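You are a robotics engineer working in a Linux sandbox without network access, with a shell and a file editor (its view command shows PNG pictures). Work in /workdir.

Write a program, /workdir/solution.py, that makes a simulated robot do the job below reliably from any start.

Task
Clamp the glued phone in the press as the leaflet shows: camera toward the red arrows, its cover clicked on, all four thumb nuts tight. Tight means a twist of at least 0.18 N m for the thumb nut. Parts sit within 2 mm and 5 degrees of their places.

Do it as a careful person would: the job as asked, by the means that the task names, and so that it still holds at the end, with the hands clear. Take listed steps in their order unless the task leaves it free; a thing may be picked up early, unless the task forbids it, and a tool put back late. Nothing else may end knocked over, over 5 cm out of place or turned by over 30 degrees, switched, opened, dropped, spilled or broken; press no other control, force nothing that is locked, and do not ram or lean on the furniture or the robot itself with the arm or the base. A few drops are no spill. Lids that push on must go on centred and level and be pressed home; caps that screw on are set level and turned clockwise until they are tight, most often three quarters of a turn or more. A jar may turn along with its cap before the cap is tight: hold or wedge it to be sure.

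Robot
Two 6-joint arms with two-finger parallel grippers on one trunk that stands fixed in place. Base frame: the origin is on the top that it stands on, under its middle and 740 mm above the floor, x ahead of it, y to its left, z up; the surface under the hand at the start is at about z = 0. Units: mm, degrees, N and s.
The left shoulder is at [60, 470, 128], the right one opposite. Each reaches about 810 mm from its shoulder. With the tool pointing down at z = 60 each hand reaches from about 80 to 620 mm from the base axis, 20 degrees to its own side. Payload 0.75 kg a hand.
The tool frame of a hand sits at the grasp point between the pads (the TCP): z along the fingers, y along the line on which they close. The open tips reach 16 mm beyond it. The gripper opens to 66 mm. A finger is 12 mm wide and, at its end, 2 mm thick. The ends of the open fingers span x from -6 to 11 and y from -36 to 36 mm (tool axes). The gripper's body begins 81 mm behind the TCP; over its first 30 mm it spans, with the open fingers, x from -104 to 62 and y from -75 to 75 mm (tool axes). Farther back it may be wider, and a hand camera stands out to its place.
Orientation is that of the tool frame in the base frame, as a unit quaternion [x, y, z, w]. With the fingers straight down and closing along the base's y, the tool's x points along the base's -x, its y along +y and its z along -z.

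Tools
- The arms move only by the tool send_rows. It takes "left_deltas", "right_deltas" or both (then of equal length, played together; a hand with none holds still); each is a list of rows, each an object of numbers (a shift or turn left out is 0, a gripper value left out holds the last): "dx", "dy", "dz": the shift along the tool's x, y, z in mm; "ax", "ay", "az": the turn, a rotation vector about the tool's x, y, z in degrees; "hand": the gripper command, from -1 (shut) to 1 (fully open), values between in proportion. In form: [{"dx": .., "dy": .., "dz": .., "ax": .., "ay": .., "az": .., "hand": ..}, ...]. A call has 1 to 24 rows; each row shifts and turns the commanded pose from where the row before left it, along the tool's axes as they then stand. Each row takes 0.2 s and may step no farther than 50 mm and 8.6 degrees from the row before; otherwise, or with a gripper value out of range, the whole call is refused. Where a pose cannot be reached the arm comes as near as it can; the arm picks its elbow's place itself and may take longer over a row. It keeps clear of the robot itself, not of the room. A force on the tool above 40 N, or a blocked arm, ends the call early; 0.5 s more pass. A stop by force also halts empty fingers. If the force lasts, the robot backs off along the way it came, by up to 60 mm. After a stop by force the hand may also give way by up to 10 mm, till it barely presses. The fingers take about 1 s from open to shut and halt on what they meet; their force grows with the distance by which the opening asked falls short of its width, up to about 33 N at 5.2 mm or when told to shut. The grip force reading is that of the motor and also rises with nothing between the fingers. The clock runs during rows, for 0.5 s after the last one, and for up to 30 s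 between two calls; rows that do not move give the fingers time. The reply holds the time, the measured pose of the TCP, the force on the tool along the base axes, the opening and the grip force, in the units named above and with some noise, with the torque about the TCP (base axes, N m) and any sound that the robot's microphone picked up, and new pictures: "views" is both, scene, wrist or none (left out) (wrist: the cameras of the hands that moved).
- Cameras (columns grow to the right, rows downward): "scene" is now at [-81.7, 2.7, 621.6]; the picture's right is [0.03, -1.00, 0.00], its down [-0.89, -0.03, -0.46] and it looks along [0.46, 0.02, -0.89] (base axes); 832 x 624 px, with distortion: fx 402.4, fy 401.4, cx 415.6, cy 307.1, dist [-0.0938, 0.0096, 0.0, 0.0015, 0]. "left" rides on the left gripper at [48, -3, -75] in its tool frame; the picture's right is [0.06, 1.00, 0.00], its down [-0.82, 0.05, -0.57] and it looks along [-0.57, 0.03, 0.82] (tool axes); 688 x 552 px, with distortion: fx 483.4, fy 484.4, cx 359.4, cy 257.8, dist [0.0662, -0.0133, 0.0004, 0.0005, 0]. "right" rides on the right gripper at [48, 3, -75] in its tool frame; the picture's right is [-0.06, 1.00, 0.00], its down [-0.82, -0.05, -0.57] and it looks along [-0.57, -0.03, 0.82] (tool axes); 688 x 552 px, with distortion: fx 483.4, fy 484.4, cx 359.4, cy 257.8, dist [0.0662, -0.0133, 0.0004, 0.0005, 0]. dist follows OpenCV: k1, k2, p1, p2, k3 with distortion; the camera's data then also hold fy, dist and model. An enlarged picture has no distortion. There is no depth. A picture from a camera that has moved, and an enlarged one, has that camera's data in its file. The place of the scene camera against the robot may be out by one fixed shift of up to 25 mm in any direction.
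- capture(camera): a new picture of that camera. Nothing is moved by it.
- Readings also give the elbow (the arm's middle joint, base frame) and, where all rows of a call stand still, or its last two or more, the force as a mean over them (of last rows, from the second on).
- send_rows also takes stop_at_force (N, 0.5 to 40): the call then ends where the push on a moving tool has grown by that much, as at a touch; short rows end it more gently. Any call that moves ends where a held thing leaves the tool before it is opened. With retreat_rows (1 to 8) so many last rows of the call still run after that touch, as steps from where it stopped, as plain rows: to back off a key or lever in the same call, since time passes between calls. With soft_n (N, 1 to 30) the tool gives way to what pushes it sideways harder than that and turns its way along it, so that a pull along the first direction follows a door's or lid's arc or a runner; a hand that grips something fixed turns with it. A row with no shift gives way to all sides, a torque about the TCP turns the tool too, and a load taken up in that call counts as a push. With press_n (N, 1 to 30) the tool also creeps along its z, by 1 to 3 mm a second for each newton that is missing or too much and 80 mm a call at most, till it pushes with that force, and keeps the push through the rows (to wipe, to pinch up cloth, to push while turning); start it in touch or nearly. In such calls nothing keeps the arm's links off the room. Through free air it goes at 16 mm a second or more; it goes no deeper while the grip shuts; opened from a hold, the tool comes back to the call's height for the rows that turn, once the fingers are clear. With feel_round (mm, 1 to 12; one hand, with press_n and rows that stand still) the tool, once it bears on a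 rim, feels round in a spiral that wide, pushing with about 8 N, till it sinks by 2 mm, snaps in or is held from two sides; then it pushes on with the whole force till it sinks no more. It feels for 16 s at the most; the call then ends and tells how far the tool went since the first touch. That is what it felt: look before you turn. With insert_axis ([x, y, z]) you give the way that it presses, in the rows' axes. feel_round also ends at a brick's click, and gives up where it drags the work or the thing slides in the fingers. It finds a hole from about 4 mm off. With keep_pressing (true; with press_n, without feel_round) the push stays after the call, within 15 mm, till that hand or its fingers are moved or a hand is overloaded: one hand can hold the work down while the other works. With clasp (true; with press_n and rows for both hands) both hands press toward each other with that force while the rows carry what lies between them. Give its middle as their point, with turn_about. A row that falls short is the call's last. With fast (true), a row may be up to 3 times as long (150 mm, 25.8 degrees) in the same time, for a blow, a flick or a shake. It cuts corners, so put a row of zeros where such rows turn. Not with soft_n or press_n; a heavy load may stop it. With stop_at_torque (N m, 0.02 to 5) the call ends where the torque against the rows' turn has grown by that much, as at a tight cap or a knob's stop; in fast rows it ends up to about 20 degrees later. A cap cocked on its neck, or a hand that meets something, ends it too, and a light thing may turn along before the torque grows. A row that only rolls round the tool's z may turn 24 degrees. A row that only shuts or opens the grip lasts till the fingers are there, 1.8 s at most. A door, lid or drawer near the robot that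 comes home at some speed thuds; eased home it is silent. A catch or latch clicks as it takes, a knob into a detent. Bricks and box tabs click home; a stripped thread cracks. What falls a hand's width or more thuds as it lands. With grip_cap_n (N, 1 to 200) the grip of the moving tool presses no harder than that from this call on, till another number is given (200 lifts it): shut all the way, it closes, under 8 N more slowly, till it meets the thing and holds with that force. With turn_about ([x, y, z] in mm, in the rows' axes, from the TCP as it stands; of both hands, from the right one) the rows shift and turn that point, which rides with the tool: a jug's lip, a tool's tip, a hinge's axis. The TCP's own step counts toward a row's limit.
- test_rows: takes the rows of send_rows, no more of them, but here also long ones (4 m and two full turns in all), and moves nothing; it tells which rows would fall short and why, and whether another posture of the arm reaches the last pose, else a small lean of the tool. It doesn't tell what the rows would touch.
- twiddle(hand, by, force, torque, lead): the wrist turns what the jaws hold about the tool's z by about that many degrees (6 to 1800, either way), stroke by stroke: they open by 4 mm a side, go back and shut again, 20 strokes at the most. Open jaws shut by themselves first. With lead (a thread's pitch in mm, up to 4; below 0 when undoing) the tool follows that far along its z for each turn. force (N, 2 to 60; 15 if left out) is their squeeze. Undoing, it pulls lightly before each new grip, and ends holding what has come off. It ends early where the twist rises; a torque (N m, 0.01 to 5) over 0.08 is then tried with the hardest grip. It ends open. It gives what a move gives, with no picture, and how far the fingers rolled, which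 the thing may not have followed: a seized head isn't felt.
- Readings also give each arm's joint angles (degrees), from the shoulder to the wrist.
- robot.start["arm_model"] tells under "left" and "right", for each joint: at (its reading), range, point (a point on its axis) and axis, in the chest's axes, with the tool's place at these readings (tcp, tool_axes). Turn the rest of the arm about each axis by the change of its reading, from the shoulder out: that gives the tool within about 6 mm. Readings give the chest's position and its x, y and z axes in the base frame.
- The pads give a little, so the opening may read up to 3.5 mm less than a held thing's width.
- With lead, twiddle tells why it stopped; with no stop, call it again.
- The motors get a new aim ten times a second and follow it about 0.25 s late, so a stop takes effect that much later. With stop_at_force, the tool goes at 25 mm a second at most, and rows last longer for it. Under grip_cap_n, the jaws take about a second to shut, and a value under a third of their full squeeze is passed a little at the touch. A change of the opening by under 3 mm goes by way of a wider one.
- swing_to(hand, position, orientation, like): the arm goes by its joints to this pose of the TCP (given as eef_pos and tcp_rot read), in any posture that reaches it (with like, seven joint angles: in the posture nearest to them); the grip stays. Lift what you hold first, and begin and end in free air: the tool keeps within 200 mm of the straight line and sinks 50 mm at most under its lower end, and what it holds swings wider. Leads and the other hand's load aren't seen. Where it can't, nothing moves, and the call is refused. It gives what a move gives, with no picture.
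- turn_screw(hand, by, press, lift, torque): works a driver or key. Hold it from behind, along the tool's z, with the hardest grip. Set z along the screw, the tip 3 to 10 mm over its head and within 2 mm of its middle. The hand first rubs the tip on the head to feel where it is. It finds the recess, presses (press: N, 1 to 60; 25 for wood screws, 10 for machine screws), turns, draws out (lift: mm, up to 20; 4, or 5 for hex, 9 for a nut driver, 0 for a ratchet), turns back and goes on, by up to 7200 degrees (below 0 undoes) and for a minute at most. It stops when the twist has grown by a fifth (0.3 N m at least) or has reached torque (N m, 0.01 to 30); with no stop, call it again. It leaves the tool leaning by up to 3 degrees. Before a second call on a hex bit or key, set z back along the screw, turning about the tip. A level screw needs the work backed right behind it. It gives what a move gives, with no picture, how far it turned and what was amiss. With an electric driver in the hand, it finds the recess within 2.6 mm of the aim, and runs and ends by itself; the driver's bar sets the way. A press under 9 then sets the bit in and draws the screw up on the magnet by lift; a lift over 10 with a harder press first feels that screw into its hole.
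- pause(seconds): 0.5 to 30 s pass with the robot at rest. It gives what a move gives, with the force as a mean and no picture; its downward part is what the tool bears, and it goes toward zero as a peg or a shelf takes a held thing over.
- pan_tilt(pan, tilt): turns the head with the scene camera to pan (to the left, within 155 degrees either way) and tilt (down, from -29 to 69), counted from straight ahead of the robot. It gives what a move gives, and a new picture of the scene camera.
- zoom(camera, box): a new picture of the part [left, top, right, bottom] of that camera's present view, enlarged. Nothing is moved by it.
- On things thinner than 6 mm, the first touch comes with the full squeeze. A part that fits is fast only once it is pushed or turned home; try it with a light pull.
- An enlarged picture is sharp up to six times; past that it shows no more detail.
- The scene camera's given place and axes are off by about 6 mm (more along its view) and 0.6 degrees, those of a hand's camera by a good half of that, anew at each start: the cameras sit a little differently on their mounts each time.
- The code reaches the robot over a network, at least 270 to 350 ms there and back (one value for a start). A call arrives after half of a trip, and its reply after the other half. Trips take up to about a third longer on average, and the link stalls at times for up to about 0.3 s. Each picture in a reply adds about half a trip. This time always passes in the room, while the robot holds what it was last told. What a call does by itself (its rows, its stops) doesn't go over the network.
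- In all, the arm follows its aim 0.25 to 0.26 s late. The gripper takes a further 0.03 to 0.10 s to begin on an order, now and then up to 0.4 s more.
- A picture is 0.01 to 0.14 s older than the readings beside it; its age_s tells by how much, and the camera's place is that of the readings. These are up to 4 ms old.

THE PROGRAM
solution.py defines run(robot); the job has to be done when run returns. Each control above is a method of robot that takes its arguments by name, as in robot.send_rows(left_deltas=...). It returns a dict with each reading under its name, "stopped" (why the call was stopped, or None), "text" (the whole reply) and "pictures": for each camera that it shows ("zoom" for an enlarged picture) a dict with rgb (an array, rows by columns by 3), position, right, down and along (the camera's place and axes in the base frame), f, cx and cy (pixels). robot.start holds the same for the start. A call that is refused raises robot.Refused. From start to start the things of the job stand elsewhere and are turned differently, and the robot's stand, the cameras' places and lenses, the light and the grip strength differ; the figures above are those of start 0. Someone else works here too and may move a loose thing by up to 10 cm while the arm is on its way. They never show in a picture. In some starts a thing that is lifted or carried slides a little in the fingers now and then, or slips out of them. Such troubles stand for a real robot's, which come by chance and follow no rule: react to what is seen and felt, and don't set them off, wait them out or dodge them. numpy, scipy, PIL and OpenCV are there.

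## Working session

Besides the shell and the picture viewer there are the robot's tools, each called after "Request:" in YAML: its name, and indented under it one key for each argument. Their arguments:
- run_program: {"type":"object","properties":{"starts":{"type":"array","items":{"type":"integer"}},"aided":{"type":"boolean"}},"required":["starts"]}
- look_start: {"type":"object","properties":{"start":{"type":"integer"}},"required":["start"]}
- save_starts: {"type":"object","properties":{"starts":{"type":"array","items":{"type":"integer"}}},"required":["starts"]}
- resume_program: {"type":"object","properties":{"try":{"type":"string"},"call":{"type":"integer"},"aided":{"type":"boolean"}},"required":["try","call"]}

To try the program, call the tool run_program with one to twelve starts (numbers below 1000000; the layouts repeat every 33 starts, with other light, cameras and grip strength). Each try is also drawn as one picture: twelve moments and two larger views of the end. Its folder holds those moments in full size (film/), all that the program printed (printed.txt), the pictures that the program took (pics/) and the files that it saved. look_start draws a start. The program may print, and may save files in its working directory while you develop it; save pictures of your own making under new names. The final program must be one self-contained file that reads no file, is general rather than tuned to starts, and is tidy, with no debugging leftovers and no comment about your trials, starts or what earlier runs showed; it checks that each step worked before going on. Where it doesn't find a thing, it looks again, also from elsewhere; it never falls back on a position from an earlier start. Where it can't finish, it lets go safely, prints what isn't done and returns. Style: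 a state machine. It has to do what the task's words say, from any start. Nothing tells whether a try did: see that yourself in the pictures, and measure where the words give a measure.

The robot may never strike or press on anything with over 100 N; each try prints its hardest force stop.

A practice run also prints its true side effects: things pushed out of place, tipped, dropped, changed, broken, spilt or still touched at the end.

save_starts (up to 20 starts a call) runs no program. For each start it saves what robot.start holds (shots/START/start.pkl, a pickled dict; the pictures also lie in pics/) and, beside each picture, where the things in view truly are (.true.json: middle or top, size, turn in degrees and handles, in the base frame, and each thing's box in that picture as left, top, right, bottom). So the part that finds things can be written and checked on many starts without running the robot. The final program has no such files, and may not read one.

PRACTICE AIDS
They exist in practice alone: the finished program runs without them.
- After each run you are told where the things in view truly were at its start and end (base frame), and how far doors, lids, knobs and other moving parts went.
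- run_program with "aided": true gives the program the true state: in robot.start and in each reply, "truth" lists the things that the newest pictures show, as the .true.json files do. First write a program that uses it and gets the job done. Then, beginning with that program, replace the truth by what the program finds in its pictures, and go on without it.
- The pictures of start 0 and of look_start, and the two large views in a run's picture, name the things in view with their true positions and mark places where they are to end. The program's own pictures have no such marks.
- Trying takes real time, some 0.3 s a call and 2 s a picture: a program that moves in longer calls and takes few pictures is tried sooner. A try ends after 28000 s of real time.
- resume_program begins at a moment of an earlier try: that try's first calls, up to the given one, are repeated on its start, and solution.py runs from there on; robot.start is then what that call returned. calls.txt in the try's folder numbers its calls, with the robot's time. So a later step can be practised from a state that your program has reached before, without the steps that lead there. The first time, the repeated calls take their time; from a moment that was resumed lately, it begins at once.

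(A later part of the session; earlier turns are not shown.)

```bash
cd /workdir && cat dev/src/70_job.py
```

```text
# ---------------------------------------------------------------------------
# The job
# ---------------------------------------------------------------------------

HOVER = 15.0
PATIENCE = 45
AIMING_OFFSETS = [(0, 0), (0, 0), (0, 1.3), (0, -1.3), (1.3, 0), (-1.3, 0)]
SEARCH_POINTS = [(60, 230), (-170, 230), (-170, 0), (60, 0), (60, -230), (-170, -230)]
FIRM_GRIP, LIGHT_GRIP = 200, 14
STROKE = 160.0
# Twists as the wrist reads them, its own friction included: a nut that has come down, and one that is tight.
SNUG, TIGHT = 0.15, 0.42


def parking(arm):
    return shift(330, arm.sign * 310, 290) @ DOWN


class Job:
    """A state machine: each state is a method that does one step and returns the next state."""

    def __init__(self, robot):
        self.rig = Rig(robot)
        self.bench = None
        self.steps = leaflet_steps()
        self.cover_seat, self.pad_seat = self.steps[2][0], self.steps[3][0]
        self.clicked, self.loose_nuts = False, list(self.steps[-1])
        self.move = self.held = None
        self.setbacks = self.corrections = 0

    def run(self, state):
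        """Go from state to state, and give up when too many of them have brought no progress."""
        least, stalled = np.inf, 0
        while state is not None:
            if len(self.left_to_do()) < least:
                least, stalled, self.setbacks = len(self.left_to_do()), 0, 0
            stalled += 1
            try:
                state = self.give_up() if stalled == PATIENCE else state()
            except Setback as setback:
                print(f"Setback in {state.__name__}: {setback}.")
                self.setbacks += 1
                state = self.recover

    def left_to_do(self):
        seated = {} if self.bench is None else self.bench.seated
        left = [f"{seat.kind.name} not in place" for step in self.steps for seat in step if seat not in seated]
        return left + ["cover not clicked on"] * (not self.clicked) + ["nut not tight"] * len(self.loose_nuts)

    def open_seats(self):
        """The empty seats of the first step that is not complete, from left to right."""
        for step in self.steps:
            seats = [seat for seat in step if seat not in self.bench.seated]
            if seats:
                return sorted(seats, key=lambda seat: -carry(self.bench.press, seat.pose[:3, 3])[1].round(-1))
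        return []

    def choose(self, overview):
        """Plan the move of a part that this overview shows to the next open seat; tells whether there is one."""
        bench, seats = self.bench, self.open_seats()
        kind = seats[0].kind
        found = bench.candidates(kind, overview)
        found[:len(seats)] = sorted(found[:len(seats)], key=lambda pose: -pose[1, 3])
        for rough in found + [bench.press @ seats[0].pose] * (not kind.round):
            pose = bench.examine(kind, rough, overview)
            if pose is not None and not (kind is NUT and bench.on_stud(pose)):
                self.move = plan(bench, pose, seats[0])
                if self.move is not None:
                    return True
        return False

    # -- Moving about ---------------------------------------------------------

    def travel(self, arm, goal, **options):
        """Up, across and down to the goal, round the robot's post if need be."""
        if arm.adrift:
            arm.go(raised(arm.tool), pace=20)
            arm.take_bearings()
        ends = raised(arm.tool), raised(goal)
        line = np.linspace(ends[0][:2, 3], ends[1][:2, 3], 12)
        goals = [ends[0]] if ends[0][2, 3] > arm.tool[2, 3] + 5 else []
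        nearness = np.linalg.norm(line, axis=1)
        if nearness.min() < 170 and 0 < nearness.argmin() < 11:
            goals.append(shift(220, line[nearness.argmin(), 1], TRAVEL_HEIGHT + 20) @ DOWN)
        goals += [ends[1]] if ends[1][2, 3] > goal[2, 3] + 5 else []
        arm.go(*goals, goal, **options)

    def park(self, but=None):
        for arm in self.rig.arms:
            if arm is not but and (arm.adrift or np.linalg.norm(difference(parking(arm), arm.tool)[:3]) > 30):
                self.travel(arm, parking(arm))

    # -- Working with a part --------------------------------------------------

    def grips(self):
        """Whether the fingers stand as far apart as the part is wide."""
        return -6 < self.move.arm.opening - self.move.kind.width < 1.5

    def take_hold(self):
        """Look at the part from close by, and close the fingers on it."""
        move = self.move
        arm, kind = move.arm, move.kind
        self.park(but=arm)
        self.travel(arm, move.source @ move.grasp @ shift(z=-LOOK_BACK), opening=open_width(kind))
        free = 5 if tilt(move.source) else 0.5
        blockers = [arm.fingers] + self.bench.blockers(move.source)
        spread = [4, 4, 2 if kind.round else 5, free, free, 3]
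        pose, share = best_fit(arm.look(), kind.shape, move.source, spread, blockers, 8)
        if share < (0.55 if kind.round else 0.75):
            raise Setback(f"the {kind.name} is no longer where it was seen")
        pick = pose @ move.grasp
        over = pick @ shift(z=-(kind.height - kind.grip + 5))
        arm.go(over, pace=20)
        arm.settle(over, TIP, 1.2, 3, 4, 4)
        if tilt(pick) > 20:
            arm.go(pick, pace=6, learn=False)
        for _ in range(3):
            miss = arm.miss(pick, TIP)
            if miss[2] < -0.9 or np.hypot(*miss[:2]) > 1.2:
                arm.edge(pick, TIP, learn=False)
        arm.set_opening(0, grip_cap_n=FIRM_GRIP)
        if not self.grips():
            self.bench.misgrasps.append(move.source @ move.grasp)
            raise Setback(f"the fingers did not close on the {kind.name}")
        self.held = inverse(arm.tool) @ pose
        self.held[1, 3] = 0

    def let_go(self):
        arm = self.move.arm
        self.held = None
        arm.set_opening(max(open_width(self.move.kind), arm.opening))
        arm.go(arm.tool @ shift(z=-20), pace=10, learn=False)

    def put_down(self):
        """Put the held part on the move's target, and let go."""
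        arm, target = self.move.arm, self.move.target
        self.travel(arm, self.holding_at(target, HOVER + 5)[0])
        self.look_in_hand(arm.look())
        arm.go(self.holding_at(target, 4)[0], pace=10)
        arm.go(self.holding_at(target, -1)[0], pace=4, learn=False)
        self.let_go()

    def free_hand(self):
        """Put back what is still held, unless the press holds it too, or back away with open fingers."""
        move = self.move
        if self.held is not None and self.grips() and not move.captive:
            if move.seat is not None:
                move.target, move.seat = way_back(self.bench, move), None
            self.put_down()
        elif move is not None and move.arm.tool[2, 3] < TRAVEL_HEIGHT + 60:
            self.let_go()
        self.held = None

    def look_in_hand(self, view):
        """Measure how the part lies in the fingers, also if it has slid; tells whether it was made out."""
        arm, kind = self.move.arm, self.move.kind
        pose, view.pose = view.pose, arm.mount
        fingers = [(fingers_shape(arm.opening), np.eye(4))]
        turns = [0.2] * 3 if kind is NUT else [1, 2, 1.5]
        held, share = best_fit(view, kind.shape, self.held, [3, 0.7, 2, *turns], fingers)
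        for pitch in (0, 12, -12) if share < 0.8 else ():
            slid, its_share = best_fit(view, kind.shape, self.held @ turn(y=pitch), [8, 0.7, 6, 1, 8, 2], fingers, 12)
            if its_share > share + 0.12:
                held, share = slid, its_share
        view.pose = pose
        if share < (0.5 if kind.round else 0.7) or not self.grips():
            return False
        self.held = held
        return True

    def sight_press(self, view, blockers):
        """The press's pose as a hand's camera sees it."""
        spread = [0.7, 0.7, 0.5, 0.05, 0.05, 0.1]
        press, share = fit(view, PRESS, self.bench.press, spread, blockers + self.bench.contents(), slack=2)
        if share < 0.5:
            raise Setback("the hand's camera does not make out the press")
        return press

    def sight_seat(self):
        """The held part's pose when seated, from a picture that shows both it and the press."""
        arm, kind = self.move.arm, self.move.kind
        view = arm.look()
        if not self.look_in_hand(view):
            raise Setback(f"the {kind.name} is not in the fingers as it should be")
        press = self.sight_press(view, [arm.fingers, (kind.shape, arm.tool @ self.held)])
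        target = press @ inverse(self.bench.press) @ self.move.target
        return shift(*target[:3, 3]) @ turn(z=heading(arm.tool @ self.held)) if kind.round else target

    def look_closely(self):
        """Bring the hand's camera over the move's seat; returns the pose of the part that sits there."""
        move = self.move
        arm, seat = move.arm, move.seat
        self.travel(arm, move.target @ move.grasp @ shift(z=-LOOK_BACK - seat.entry), opening=open_width(move.kind))
        overview = Overview(arm)
        press = self.sight_press(overview.view, [arm.fingers])
        if not self.bench.inspect(seat, overview, overview.view, press, [arm.fingers]):
            raise Setback(f"the {move.kind.name} does not sit in its place")
        return press @ self.bench.seated[seat]

    def holding_at(self, target, height):
        """The tool's pose that holds the part so high over the target, and the part's underside in the tool's frame."""
        return shift(z=height) @ target @ inverse(self.held), carry(self.held, [0, 0, -self.move.kind.top])

    def aim(self):
        """Bring the held part to just above its seat; returns its pose when seated."""
        arm, kind, entry = self.move.arm, self.move.kind, self.move.seat.entry
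        for _ in range(5):
            target = self.sight_seat()
            miss = difference(shift(z=entry + HOVER) @ target, arm.tool @ self.held)
            if np.hypot(*miss[:2]) < 3.2 and np.abs(miss[3:]).max() < 1.5:
                return target
            arm.go(self.holding_at(target, entry + HOVER)[0], pace=10)
        raise Setback(f"the {kind.name} does not come to rest over its place")

    def lower(self, target, height):
        """Lower the held part to this height over its seat, with a wiggle where it catches; tells if it got there."""
        arm = self.move.arm
        goal, bottom = self.holding_at(target, height - 1)
        for wiggle in (0, 0, 1.2, 2.2):
            arm.edge(goal, bottom, wiggle=wiggle, learn=False)
            if arm.miss(goal, bottom)[2] > -2:
                return True
        return False

    def sits(self):
        """Whether the hand's camera shows the held part down in its seat."""
        arm, kind, seat = self.move.arm, self.move.kind, self.move.seat
        target = self.sight_seat()
        errors = carry(arm.tool @ self.held, kind.corners) - carry(target, kind.corners)
        proud = errors[:, 2].mean() if kind.round else errors[:, 2].max()
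        return np.hypot(*errors.mean(0)[:2]) < seat.play and proud < seat.rest + seat.proud

    def draw_up(self):
        """Turn the nut on by small steps with a firm grip; tells whether it came tight."""
        arm = self.move.arm
        arm.set_opening(0, grip_cap_n=FIRM_GRIP)
        return any(arm.roll_to(arm.rolled + 2.5) >= TIGHT for _ in range(12))

    # -- States ---------------------------------------------------------------

    def calibrate(self):
        """Find the press, and make both arms and the scene camera agree on where it is."""
        rig = self.rig
        self.park()
        rig.aim_head((0, 12, -12)[self.setbacks % 3], 62)
        rough = fit(rig.scene, PRESS, find_press(rig.scene), [10, 10, 10, 1, 1, 5], search=8, slack=6)[0]
        view = rig.look(carry(rough, box(-90, 90, -75, 75, 0, STUD_HEIGHT)))
        seen, share = fit(view, PRESS, rough, [10, 10, 10, 1, 1, 2], slack=3)
        if share < 0.6:
            raise Setback("the press is not to be seen")
        rig.white = rig.white * colour_cast(view, seen)
        calibration = Calibration(rig, shift(*seen[:2, 3], PLATE_TOP) @ turn(z=heading(seen)))
        for arm in rig.arms:
            calibration.calibrate(arm)
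            self.park()
        rig.scene.pose = calibration.press @ inverse(seen) @ rig.scene.pose
        self.bench = Bench(rig, calibration.press)
        return self.survey

    def survey(self):
        """Look over the bench with the scene camera, and decide what comes next."""
        bench = self.bench
        self.park()
        view = bench.look_at_press()
        if self.move is not None and self.setbacks:
            for seat in self.open_seats():
                bench.inspect(seat, bench.overview, view, bench.press)
        self.move = None
        if self.cover_seat in bench.seated and not self.clicked:
            return self.click
        if self.pad_seat in bench.seated and self.corrections < 4 and bench.strayed(self.pad_seat, view):
            return self.straighten
        if not self.open_seats():
            return self.tighten if self.loose_nuts else self.finish
        bench.survey()
        return self.fetch if self.setbacks % 3 < 2 and self.choose(bench.overview) else self.search

    def search(self):
        """Look for the next part with the hands' cameras: where it seems to lie, at the press, then all over."""
        bench, kind = self.bench, self.open_seats()[0].kind
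        points = [pose[:3, 3] for pose in bench.candidates(kind, bench.overview)[:2] + [bench.press]]
        for point in points + [carry(bench.mat, [x, y, 0]) for x, y in SEARCH_POINTS]:
            arm = self.rig.nearest_arm(point)
            pose = arm.looking_at(point, 0, 0, 0, 200)
            if pose is not None and np.hypot(*pose[:2, 3]) > 150 and abs(pose[1, 3]) < 400:
                self.park(but=arm)
                self.travel(arm, pose, opening=FULL_OPENING)
                if self.choose(Overview(arm)):
                    return self.fetch
        raise Setback(f"no {kind.name} that can be taken is to be seen")

    def fetch(self):
        """Take the part and lift it."""
        bench, move = self.bench, self.move
        self.take_hold()
        if move.kind is COVER:
            self.rig.sounds.clear()
        underside = carry(move.source, move.kind.corners * [1, 1, 0] - [0, 0, move.kind.top])
        if move.kind.riser and (underside[:, 2] - bench.ground[cells_of(underside)]).min() > move.kind.riser / 2:
            bench.risers.append(underside)
        move.arm.go(shift(z=15) @ move.arm.tool, pace=10)
        return self.set_down if move.seat is None else self.insert

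    def set_down(self):
        """Put the part on a free spot, from where it is taken anew."""
        self.put_down()
        return self.survey

    def insert(self):
        """Lower the part into its seat; where it catches, lift it and try a little to one side."""
        move = self.move
        arm, kind, seat = move.arm, move.kind, move.seat
        self.travel(arm, self.holding_at(move.target, seat.entry + HOVER)[0])
        for offset in AIMING_OFFSETS:
            target = shift(*np.multiply(offset, kind is not ORANGE_PAD)) @ self.aim()
            arm.settle(*self.holding_at(target, seat.entry + 6), 0.7, 5 if kind.round else 0.35, 3, 5)
            if kind is COVER:
                return self.lay_cover
            move.captive = kind is NUT
            heights = sorted({max(seat.entry - 6, seat.rest), seat.rest}, reverse=True)
            if (all(self.lower(target, height) for height in heights) and kind.round) or self.sits():
                self.let_go()
                return self.check
            move.captive = False
            arm.go(shift(z=10) @ arm.tool, self.holding_at(target, seat.entry + HOVER)[0], pace=10, learn=False)
        raise Setback(f"the {kind.name} does not go into its place")

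    def lay_cover(self):
        """Bring the fingertips just over the phone's rim, and let the cover down into it."""
        target = self.sight_seat()
        height = 2.7 - carry(inverse(self.held), TIP)[2]
        self.move.arm.settle(*self.holding_at(target, height), 0.4, 0.25, 2, 12)
        self.let_go()
        return self.check

    def check(self):
        """See that the part that was let go sits in its seat: with the scene camera, or else from close by."""
        bench = self.bench
        self.park()
        view = bench.look_at_press()
        if not bench.inspect(self.move.seat, bench.overview, view, bench.press):
            self.look_closely()
        bench.undisturbed = None
        return self.survey

    def click(self):
        """Press on the cover with shut fingers, in its middle and then toward its ends, till it snaps home."""
        arm = self.rig.nearest_arm(self.bench.press[:3, 3])
        for along, depth in ((0, 8), (40, 14), (-40, 14), (0, 25)):
            touch = self.bench.press @ shift(along, 0, 14) @ DOWN @ shift(*-TIP)
            self.travel(arm, shift(z=10) @ touch, opening=2)
            arm.edge(shift(z=-depth) @ touch, TIP, learn=False)
            arm.go(shift(z=20) @ touch, pace=10, learn=False)
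            if any("snap" in sound or "click" in sound for sound in self.rig.sounds):
                self.clicked = True
                return self.survey
        del self.bench.seated[self.cover_seat]
        raise Setback("the cover does not click")

    def straighten(self):
        """Slide the orange pad, which nothing holds sideways, back to its place."""
        self.corrections += 1
        move = self.move = move_in_place(self.bench, self.pad_seat)
        self.take_hold()
        target = move.arm.tool @ self.held @ inverse(self.bench.seated[move.seat]) @ move.seat.pose
        move.arm.settle(*self.holding_at(target, 0), 0.4, 0.6, 3, 4)
        self.let_go()
        return self.survey

    def tighten(self):
        """Run a nut down stroke by stroke with a light grip, draw it up, and see that it is down on its ring."""
        seat = self.loose_nuts.pop(0)
        self.loose_nuts.append(seat)
        move = self.move = move_in_place(self.bench, seat)
        arm, axis = move.arm, TIP * [0, 0, 1]
        place = self.look_closely()[:3, 3]
        lowest = PLATE_TOP + seat.pose[2, 3] - NUT.top - RING.height + 0.6
        goal = turn(z=heading(move.target @ move.grasp @ DOWN)) @ DOWN
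        goal[:3, 3] = *place[:2], max(place[2] - NUT.top - 5, lowest + 3) + TIP[2]
        arm.go(shift(z=4) @ goal, pace=15)
        arm.settle(goal, axis, 1, 10, 1.5, 6)
        for stroke in range(12):
            if np.hypot(*arm.miss(goal, axis)[:2]) > 4 or carry(arm.tool, axis)[2] < lowest:
                raise Setback("the hand is out of place at the nut")
            arm.roll_to(-STROKE, open_width(NUT))
            twist = arm.roll_to(STROKE - 30, 0, grip_cap_n=LIGHT_GRIP, stop_at_torque=0.1)
            if not self.grips():
                raise Setback("the fingers lost the nut")
            if (twist > SNUG or arm.rolled < STROKE - 33 or stroke > 7) and self.draw_up():
                self.let_go()
                if self.look_closely()[2, 3] > PLATE_TOP + seat.pose[2, 3] + 3:
                    raise Setback("the nut is stuck above its ring")
                self.loose_nuts.remove(seat)
                return self.survey
        raise Setback("the nut does not come tight")

    def recover(self):
        """Get the hand free, and begin afresh with what is to be seen."""
        self.free_hand()
        return self.calibrate if self.bench is None else self.survey

    def give_up(self):
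        """Let go safely and take the hands away."""
        for step in (self.free_hand, self.free_hand, self.park):
            try:
                step()
            except Setback as setback:
                print(f"Setback while giving up: {setback}.")
        return self.finish

    def finish(self):
        """Say how the job stands."""
        left = self.left_to_do()
        if self.bench is not None and self.pad_seat in self.bench.seated and self.bench.offset(self.pad_seat) > 2:
            left.append("orange pad out of place")
        print(f"Not done: {', '.join(left)}." if left else "Done: the phone is clamped and all four nuts are tight.")


def run(robot):
    job = Job(robot)
    job.run(job.calibrate)
```

```bash
cd /workdir && cat dev/src/00_head.py dev/src/10_geometry.py dev/src/20_vision.py dev/src/30_models.py
```

```text
"""Clamp the glued phone in the press, step by step as the leaflet shows.

Units are mm, degrees, N and s; poses are 4 x 4 matrices in the base frame.
"""
from dataclasses import dataclass
from itertools import islice, product

import cv2
import numpy as np
from scipy.spatial import ConvexHull
from scipy.spatial.transform import Rotation
# ---------------------------------------------------------------------------
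# Geometry
# ---------------------------------------------------------------------------

DOWN = np.diag([-1.0, 1.0, -1.0, 1.0])


def shift(x=0.0, y=0.0, z=0.0):
    pose = np.eye(4)
    pose[:3, 3] = x, y, z
    return pose


def turn(x=0.0, y=0.0, z=0.0):
    """The pose that turns by this rotation vector."""
    pose = np.eye(4)
    pose[:3, :3] = cv2.Rodrigues(np.radians([x, y, z], dtype=float))[0]
    return pose


def framed(axes, origin):
    """The pose with these (nearly orthonormal) axes and this origin."""
    u, _, vt = np.linalg.svd(np.array(axes, float).T)
    pose = shift(*origin)
    pose[:3, :3] = u @ vt
    return pose


def inverse(pose):
    back = np.eye(4)
    back[:3, :3] = pose[:3, :3].T
    back[:3, 3] = -pose[:3, :3].T @ pose[:3, 3]
    return back


def carry(pose, points):
    return np.asarray(points, float) @ pose[:3, :3].T + pose[:3, 3]


def rotation_vector(matrix):
    return Rotation.from_matrix(matrix[:3, :3]).as_rotvec(degrees=True)


def difference(goal, pose):
    """The shift and the turn, along the base axes, that lead from pose to goal."""
    return np.r_[goal[:3, 3] - pose[:3, 3], rotation_vector(goal[:3, :3] @ pose[:3, :3].T)]


def nudged(pose, step):
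    """The pose after a shift and a turn about its own origin, along the base axes."""
    moved = turn(*step[3:]) @ pose
    moved[:3, 3] = pose[:3, 3] + step[:3]
    return moved


def turning(axis, lever):
    """The shift and the turn that one degree about the axis gives at the end of this lever."""
    return np.r_[np.cross(axis, lever) * np.pi / 180, axis]


def heading(pose):
    return np.degrees(np.arctan2(pose[1, 0], pose[0, 0]))


def tilt(pose):
    """How far the pose's z axis is from the vertical, either way up."""
    return np.degrees(np.arccos(min(1.0, abs(pose[2, 2]))))


def wrapped(angle, period=360.0):
    return (angle + period / 2) % period - period / 2


def box(x0, x1, y0, y1, z0, z1):
    return np.array([[x, y, z] for x in (x0, x1) for y in (y0, y1) for z in {z0, z1}], float)


def circle(radius, z, x=0.0, y=0.0, count=32):
    angles = np.arange(count) * 2 * np.pi / count
    return np.c_[x + radius * np.cos(angles), y + radius * np.sin(angles), np.full(count, float(z))]


def oblong(length, width, radius, z):
    """A level rectangle with rounded corners."""
    arcs = []
    for quarter, (sx, sy) in enumerate(((1, 1), (-1, 1), (-1, -1), (1, -1))):
        angles = np.radians(90 * quarter + np.linspace(0, 90, 6))
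        arcs.append(np.c_[sx * (length / 2 - radius) + radius * np.cos(angles),
                          sy * (width / 2 - radius) + radius * np.sin(angles), np.full(6, float(z))])
    return np.vstack(arcs)
# ---------------------------------------------------------------------------
# Vision: fitting the outlines of known shapes to the edges in a picture
# ---------------------------------------------------------------------------

BRIGHT = np.array([1, 1, 1]) / 3
DARK = -BRIGHT
RED = np.array([1, -0.5, -0.5])


class View:
    """A picture, freed of the camera's colour cast `white`, with its lens and with the camera's pose."""

    def __init__(self, picture, pose, white=1.0):
        self.rgb = (np.asarray(picture["rgb"]) / white).astype(np.float32)
        self.height, self.width = self.rgb.shape[:2]
        self.pose, self.blurs = pose, {}
        self.focal = np.array([picture["f"], picture.get("fy", picture["f"])], float)
        self.centre = np.array([picture["cx"], picture["cy"]], float)
        self.lens = np.array(picture.get("dist", [0] * 5), float)

    @staticmethod
    def given_pose(picture):
        return framed([picture["right"], picture["down"], picture["along"]], picture["position"])

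    @property
    def eye(self):
        return self.pose[:3, 3]

    def local(self, points):
        return (np.asarray(points, float) - self.eye) @ self.pose[:3, :3]

    def pixels(self, points):
        local = self.local(points)
        depth = np.maximum(local[..., 2], 1)
        x, y = local[..., 0] / depth, local[..., 1] / depth
        k1, k2, p1, p2, k3 = self.lens
        r2 = np.minimum(x * x + y * y, 2.5)
        gain = 1 + r2 * (k1 + r2 * (k2 + r2 * k3))
        bent = np.stack([x * gain + 2 * p1 * x * y + p2 * (r2 + 2 * x * x),
                         y * gain + p1 * (r2 + 2 * y * y) + 2 * p2 * x * y], -1)
        return bent * self.focal + self.centre

    def pixels_per_mm(self, point):
        return self.focal[0] / max(self.local(point)[2], 1)

    def inside(self, pixels, border=0):
        return ((pixels >= border) & (pixels <= np.array([self.width, self.height]) - 1 - border)).all(-1)

    def sample(self, pixels, image=None):
        pixels = np.asarray(pixels, np.float32)
        return cv2.remap(self.rgb if image is None else image, pixels[..., 0], pixels[..., 1],
                         cv2.INTER_LINEAR, borderMode=cv2.BORDER_REPLICATE)

    def colours_at(self, points):
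        return self.sample(self.pixels(points)[None])[0]

    def blurred(self, sigma):
        if sigma not in self.blurs:
            self.blurs[sigma] = cv2.GaussianBlur(self.rgb, (0, 0), sigma)
        return self.blurs[sigma]

    def box_round(self, points):
        """The box in the picture, 4 to 3 and at most a sixfold enlargement, that holds these points."""
        pixels = self.pixels(points)
        low, high = pixels.min(0), pixels.max(0)
        full = np.array([self.width, self.height], float)
        half = full * np.clip(((high - low) / full).max(), 1 / 6, 0.9) / 2
        middle = np.clip((low + high) / 2, half, full - half)
        return [int(round(v)) for v in (*(middle - half), *(middle + half))]


class Body:
    """A convex solid, or a flat patch that is seen from the side `facing`.

    `tint` weighs the colours so that the inside of its outline is the brighter side (None: any contrast).
    The outline lower than `above` is left out, and the true one may be off by `roughness`.
    """

    def __init__(self, points, tint=None, facing=None, above=-np.inf, roughness=0.2):
        self.points = np.asarray(points, float)
        self.tint, self.facing, self.above, self.roughness = tint, facing, above, roughness
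        self.planes = None if facing is not None else np.unique(ConvexHull(self.points).equations.round(5), axis=0)
        self.middle = (self.points.min(0) + self.points.max(0)) / 2
        self.radius = np.linalg.norm(self.points - self.middle, axis=1).max()

    def moved(self, pose):
        facing = None if self.facing is None else pose[:3, :3] @ self.facing
        return Body(carry(pose, self.points), self.tint, facing, self.above, self.roughness)

    def hides(self, eye, rays, lengths, margin):
        """Which of these rays from the eye pass through the body, grown by the margin, before their ends."""
        result = np.zeros(len(rays), bool)
        if self.planes is None:
            return result
        toward = self.middle - eye
        near = toward @ toward - (rays @ toward) ** 2 < (self.radius + 2 * margin) ** 2
        if near.any():
            slope = rays[near] @ self.planes[:, :3].T + 1e-9
            crossing = (margin - self.planes[:, :3] @ eye - self.planes[:, 3]) / slope
            enters = np.where(slope < 0, crossing, 0).max(1)
            leaves = np.where(slope > 0, crossing, np.inf).min(1)
            result[near] = (enters < leaves) & (enters < lengths[near] - 4 * margin - 0.5)
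        return result

    def outline(self, view, pose, spacing):
        """Points along the silhouette, and a step onward from each, in the body's own frame."""
        local = view.local(carry(pose, self.points))
        flat = local[:, :2] / np.maximum(local[:, 2:], 1) * view.focal
        first = cv2.convexHull(flat.astype(np.float32), returnPoints=False)[:, 0]
        second = np.roll(first, -1)
        lengths = np.linalg.norm(flat[second] - flat[first], axis=1)
        ends = np.cumsum(lengths)
        count = int(np.clip(ends[-1] / spacing, 10, 160))
        along = (np.arange(count) + 0.5) * ends[-1] / count
        side = np.searchsorted(ends, along)
        left = ends[side] - along
        edges = (self.points[second] - self.points[first])[side]
        points = self.points[second][side] - edges * (left / lengths[side])[:, None]
        corner = (lengths[side] > 12) & (np.minimum(left, lengths[side] - left) < 2)
        keep = ~corner & (points[:, 2] >= self.above)
        return points[keep], edges[keep] * 0.01


class Outline:
    """The visible silhouette points of a shape (a list of bodies) at some pose."""

    def __init__(self, view, shape, pose, blockers=(), spacing=5):
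        eye = carry(inverse(pose), view.eye)
        margin = 2.5 / view.pixels_per_mm(pose[:3, 3])
        parts = [(np.zeros((0, 3)), np.zeros((0, 3)), np.zeros((0, 4)))]
        for body in shape:
            if body.facing is not None and (eye - body.points[0]) @ body.facing <= 0:
                continue
            points, steps = body.outline(view, pose, spacing)
            places, others = carry(pose, points), [other for other in shape if other is not body]
            seen = view.inside(view.pixels(places), 4) & ~hidden(view, places, [(others, pose)], margin)
            tint = np.zeros(3) if body.tint is None else body.tint
            parts.append((points[seen], steps[seen], np.tile([*tint, body.roughness], (seen.sum(), 1))))
        points, steps, traits = (np.vstack(column) for column in zip(*parts))
        seen = ~hidden(view, carry(pose, points), blockers, margin + 0.7)
        self.points, self.tints, self.roughness = points[seen], traits[seen, :3], traits[seen, 3]
        self.pixels = view.pixels(carry(pose, self.points))
        along = view.pixels(carry(pose, self.points + steps[seen])) - self.pixels
        along /= np.linalg.norm(along, axis=1, keepdims=True) + 1e-12
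        self.along, self.normals = along, np.c_[along[:, 1], -along[:, 0]]

    def contrast(self, step):
        """Edge strength from the colour step (inside less outside) at each point."""
        tinted = np.einsum("n...c,nc->n...", step, self.tints)
        plain = np.sqrt((step * step).mean(-1))
        return np.where(self.tints.any(1).reshape((-1,) + (1,) * (plain.ndim - 1)), tinted, plain)

    def best_shift(self, view, radius):
        """The shift in the picture, within the radius, that lays the outline on the most contrast."""
        stride = max(1.5, radius / 14)
        grid = np.arange(-radius, radius + 0.01, stride)
        shifts = np.stack(np.meshgrid(grid, grid), -1).reshape(-1, 2)
        image = view.blurred(round(0.8 * stride, 1))
        places, across = self.pixels[:, None] + shifts, self.normals[:, None] * stride
        step = view.sample(places - across, image) - view.sample(places + across, image)
        score = np.clip(self.contrast(step), -25, 25).sum(0)
        return shifts[np.argmax(score * (1 - 0.15 * (shifts ** 2).sum(1) / radius ** 2))]

    def nearest_edges(self, view, reach):
        """How far out along its normal each point's edge lies, and how strong that is."""
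        offsets = np.arange(-reach - 2, reach + 2.01, 0.5)
        places = self.pixels[:, None] + self.normals[:, None] * offsets[:, None]
        profile = sum(view.sample(places + self.along[:, None] * side) for side in (-1.3, 0, 1.3)) / 3
        strength = self.contrast(profile[:, :-4] - profile[:, 4:])
        profile = 255 * (profile / 255) ** 1.5
        slope = cv2.GaussianBlur(self.contrast(profile[:, :-4] - profile[:, 4:]), (5, 1), 1.0)
        offsets = offsets[3:-3]
        peaks = (slope[:, 1:-1] >= slope[:, :-2]) & (slope[:, 1:-1] > slope[:, 2:])
        strength = np.where(peaks, strength[:, 1:-1], 0)
        best = np.argmax(np.sqrt(np.maximum(strength, 0)) * np.exp(-0.4 * (offsets / reach) ** 2), 1)
        rows = np.arange(len(best))
        before, peak, after = slope[rows, best], slope[rows, best + 1], slope[rows, best + 2]
        fraction = np.clip((before - after) / np.minimum(before - 2 * peak + after, -1e-6), -1, 1)
        return offsets[best] + 0.25 * fraction, strength[rows, best]


def hidden(view, points, blockers, margin):
    """Which points are hidden by the blockers, a list of (shape, pose)."""
    result = np.zeros(len(points), bool)
    for shape, pose in blockers:
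        back = inverse(pose)
        eye = carry(back, view.eye)
        rays = carry(back, points) - eye
        lengths = np.linalg.norm(rays, axis=1)
        rays /= lengths[:, None]
        for body in shape:
            result |= body.hides(eye, rays, lengths, margin)
    return result


def fit(view, shape, guess, spread, blockers=(), search=0.0, slack=1.5):
    """The shape's pose that fits the picture, and the share of its outline that lies on edges.

    `spread` says how far the guess may be out (three shifts, three turns, base axes), `search`
    how many mm to look around for the shape, `slack` how many mm its outline may then still be off.
    """
    spread = np.asarray(spread, float) + 1e-3
    scale = view.pixels_per_mm(guess[:3, 3])
    pose = guess

    def rates(points):
        places = carry(pose, points)
        base = view.pixels(places)
        by_shift = np.stack([view.pixels(places + 0.1 * axis) - base for axis in np.eye(3)], -1) / 0.1
        by_turn = np.cross((places - pose[:3, 3])[:, None], by_shift) * np.pi / 180
        return np.concatenate([by_shift, by_turn], -1)

    if search:
        outline = Outline(view, shape, pose, blockers, 8)
        if len(outline.points) < 8:
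            return guess, 0.0
        rate = rates(outline.points).mean(0) * spread
        move = rate.T @ np.linalg.solve(rate @ rate.T, outline.best_shift(view, search * scale))
        pose = nudged(pose, move * spread)
    reach = max(slack * scale, 3.0)
    for reach in [*np.geomspace(reach, 3, 2 + int(np.log(reach / 3) / 0.5)), 3]:
        outline = Outline(view, shape, pose, blockers)
        if len(outline.points) < 8:
            return guess, 0.0
        play = np.maximum(1.2, outline.roughness * scale)
        offsets, strength = outline.nearest_edges(view, max(reach, 1.5 * play.max()))
        edges = outline.pixels + outline.normals * offsets[:, None]
        trust = np.clip((strength - 5) / 10, 0, 1) / ((play / 3) ** 2 * max(1, len(edges) / 40))
        rate = np.einsum("nk,nkj->nj", outline.normals, rates(outline.points))
        for softness in (0.6, 0.3, 0.2, 0.2):
            misses = ((edges - view.pixels(carry(pose, outline.points))) * outline.normals).sum(1)
            weights = trust / (1 + (misses / np.maximum(softness * reach, 0.6 * play)) ** 2)
            matrix = rate.T @ (rate * weights[:, None]) + np.diag(spread ** -2)
            pull = rate.T @ (weights * misses) + difference(guess, pose) / spread ** 2
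            pose = nudged(pose, np.linalg.solve(matrix, pull))
    return pose, float(np.mean((np.abs(misses) < play) & (strength > 8)))


def best_fit(view, shape, guess, spread, blockers=(), search=5.0):
    """The best of several fits, each of which starts more freely than the one before."""
    best = guess, 0.0
    for wide, slack, turns in ((0, 1, 0), (search, 1, 0), (0, 1.5, 1), (search, 2.5, 1)):
        pose = fit(view, shape, guess, np.multiply(spread, [1, 1, 1] + [turns] * 3), blockers, wide, slack)[0]
        pose, share = fit(view, shape, pose, spread, blockers, slack=0.6)
        if share > best[1] + 0.04:
            best = pose, share
        if best[1] > 0.9:
            break
    return best
# ---------------------------------------------------------------------------
# The things of the job, and the hand
# ---------------------------------------------------------------------------

UP = np.array([0.0, 0.0, 1.0])
MAT_TOP = 6.0
PLATE_TOP = 16.0
STUDS = [(-35.0, 48.0), (35.0, -48.0), (35.0, 48.0), (-35.0, -48.0)]
STUD_HEIGHT = 51.0
GUIDE_HEIGHT = 11.0


def press_shape():
    """The press, from the middle of its plate's top; its red arrows point along x."""
    def block(x0, x1, y0, y1):
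        top = GUIDE_HEIGHT
        return np.vstack([box(x0, x1, y0, y1, 0, top - 2), box(x0 + 2, x1 - 2, y0 + 2, y1 - 2, top, top)])

    shape = [Body(box(-79, 79, -65.1, 65.1, -10, 0), BRIGHT, above=-0.01)]
    for side in (1, -1):
        shape.append(Body([[77, 50 * side, 0], [60, 59 * side, 0], [60, 41 * side, 0]], RED, UP))
        shape.append(Body(block(62.5, 68.5, -16, 16) * [side, 1, 1], RED if side > 0 else DARK))
        shape += [Body(block(45, 55, 30, 36) * [end, side, 1], DARK) for end in (1, -1)]
    for x, y in STUDS:
        shape.append(Body(np.vstack([circle(3, 0, x, y, 16), circle(3, STUD_HEIGHT - 1.5, x, y, 16),
                                     circle(1.9, STUD_HEIGHT, x, y, 16)])))
    return shape


PRESS = press_shape()

# The mat, from the middle of its top, and the pegs that stand on it.
MAT = [Body(oblong(292, 599.2, 12, 0), np.array([0.5, -1.5, 1.0]), UP)]
PEGS = [circle(2.5, height, x, -108 - 52 * place) for x, height in ((-109, 9), (-57, 5)) for place in range(4)]
LEAFLET_LEAN = 27.0


class Kind:
    """A kind of part. Its frame lies in its middle, with x along its length or z along its hole.

    `colour` gives its hue, how far that may be out, and its least and greatest saturation.
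    `marks` are outlines on its top; `token` is a spot whose brightness tells its two ends apart.
    It may lie on a `riser` of that height. The fingertips hold it `grip` above its underside.
    """

    def __init__(self, name, size, colour, corner=None, marks=(), token=None, roughness=0.2, riser=0, grip=1.5):
        self.name, self.colour, self.token, self.riser, self.grip = name, colour, token, riser, grip
        self.round, self.pale = corner is None, colour[1] == 180
        self.length, self.width, self.height = size
        self.top, self.drop = self.height / 2, max(0, 1 - grip)
        face = circle(self.width / 2, self.top) if self.round else oblong(self.length, self.width, corner, self.top)
        self.corners = np.vstack([face, face * [1, 1, -1]])
        self.shape = [Body(self.corners, roughness=roughness), Body(face, facing=UP, roughness=roughness)]
        self.shape += [Body(points + [0, 0, self.top], tint, UP) for points, tint in marks]


PALE = (0, 180, 0, 0.27)
GREEN_PAD = Kind("green pad", (124, 59, 6), (139, 9, 0.55, 1), 7.2, riser=8)
PHONE = Kind("phone", (124, 59, 8), (0, 180, 0, 0.45), 7.8, token=((43, -8.5, 3), 1), riser=8,
             marks=[(oblong(116.9, 51.9, 4.5, -1.1), DARK), (box(34, 52, -21, 4, -1, -1), BRIGHT)])
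COVER = Kind("cover", (120, 55, 1), PALE, 6.2, [(circle(4.6, 0, 53, 16), DARK)], token=((53, 16, 0.5), -1), riser=8,
             grip=-1.2)
ORANGE_PAD = Kind("orange pad", (98, 54, 10), (21, 8, 0.65, 1), 5.1)
BAR = Kind("bar", (119.8, 22, 9.8), (214, 14, 0.38, 1), 0.5, [(circle(3.7, 0, x), None) for x in (48, -48)],
           grip=5.5)
SLEEVE = Kind("sleeve", (14, 14, 24.8), PALE, marks=[(circle(3.5, 0), None)], grip=12)
RING = Kind("ring", (18.9, 18.9, 7.9), (1, 12, 0.4, 1), marks=[(circle(3.5, 0), None)])
NUT = Kind("nut", (25, 25, 13.6), (45, 17, 0.3, 0.92), marks=[(circle(3.4, 0), None)], roughness=0.7, grip=3)


class Seat:
    """Where a part belongs, in the press's frame.

    The part is still free of the press `entry` above its seat, and is let go `rest` above it.
    It counts as in if it is then within `play` sideways and no corner is more than `proud` too high.
    """

    def __init__(self, kind, x, y, floor, clear, yaw=0, rest=0, play=2.0, proud=1.8):
        self.kind, self.pose = kind, shift(x, y, floor + kind.top) @ turn(z=yaw)
        self.entry, self.rest, self.play, self.proud = clear - floor, rest, play, proud


def leaflet_steps():
    """The seats in the leaflet's order, step by step."""
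    return [[Seat(GREEN_PAD, 0, 0, 0, GUIDE_HEIGHT)],
            [Seat(PHONE, 0, 0, 6, GUIDE_HEIGHT)],
            [Seat(COVER, 0, 0, 13, 14)],
            [Seat(ORANGE_PAD, 0, 0, 14, 14, play=1.2)],
            [Seat(SLEEVE, x, y, 0, STUD_HEIGHT) for x, y in STUDS],
            [Seat(BAR, x, 0, 25, STUD_HEIGHT, yaw=90, rest=3, play=3, proud=3) for x in (35, -35)],
            [Seat(RING, x, y, 35, STUD_HEIGHT) for x, y in STUDS],
            [Seat(NUT, x, y, 43, STUD_HEIGHT, rest=5.5, play=1.5, proud=5) for x, y in STUDS]]


# Sections through a finger in the tool's frame: z, x from and to, y from and to (counted from its pad).
FINGER = [(16, -1.75, 8.24, -0.14, 1.45), (-10, -10.9, 13.5, 1.0, 12.8), (-60, -30, 26, 2.0, 34)]
TIP = np.array([3.0, 0.0, 16.0])


def fingers_shape(opening):
    shape = []
    for side in (1, -1):
        rings = [box(x0, x1, y0 + opening / 2, y1 + opening / 2, z, z) * [1, side, 1] for z, x0, x1, y0, y1 in FINGER]
        shape += [Body(np.vstack(pair), DARK) for pair in zip(rings, rings[1:])]
    return shape


def finger_points(opening):
    """Points on the skin of both fingers."""
    sections = np.array(FINGER)[::-1]
    points = []
    for z in (16, 12, 7, 0, -10, -22, -35, -48):
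        x0, x1, y0, y1 = (np.interp(z, sections[:, 0], column) for column in sections[:, 1:].T)
        points += [(x, side * (y + opening / 2), z) for x in np.linspace(x0, x1, 4) for y in (y0, y1) for side in (1, -1)]
    return np.array(points)


def hand_points():
    """Points on the skin of the gripper's rail, of its two camera housings and of the wrist."""
    blocks = [(-36, 32, -75, 75, -115, -81), (-104, -36, -24, 24, -125, -81), (32, 62, -15, 15, -100, -68),
              (-36, 36, -36, 36, -235, -115)]
    return np.array([(x, y, z) for x0, x1, y0, y1, z0, z1 in blocks for x in np.linspace(x0, x1, 5)
                     for y in np.linspace(y0, y1, 5) for z in np.linspace(z0, z1, 3)])


HAND = hand_points()
```

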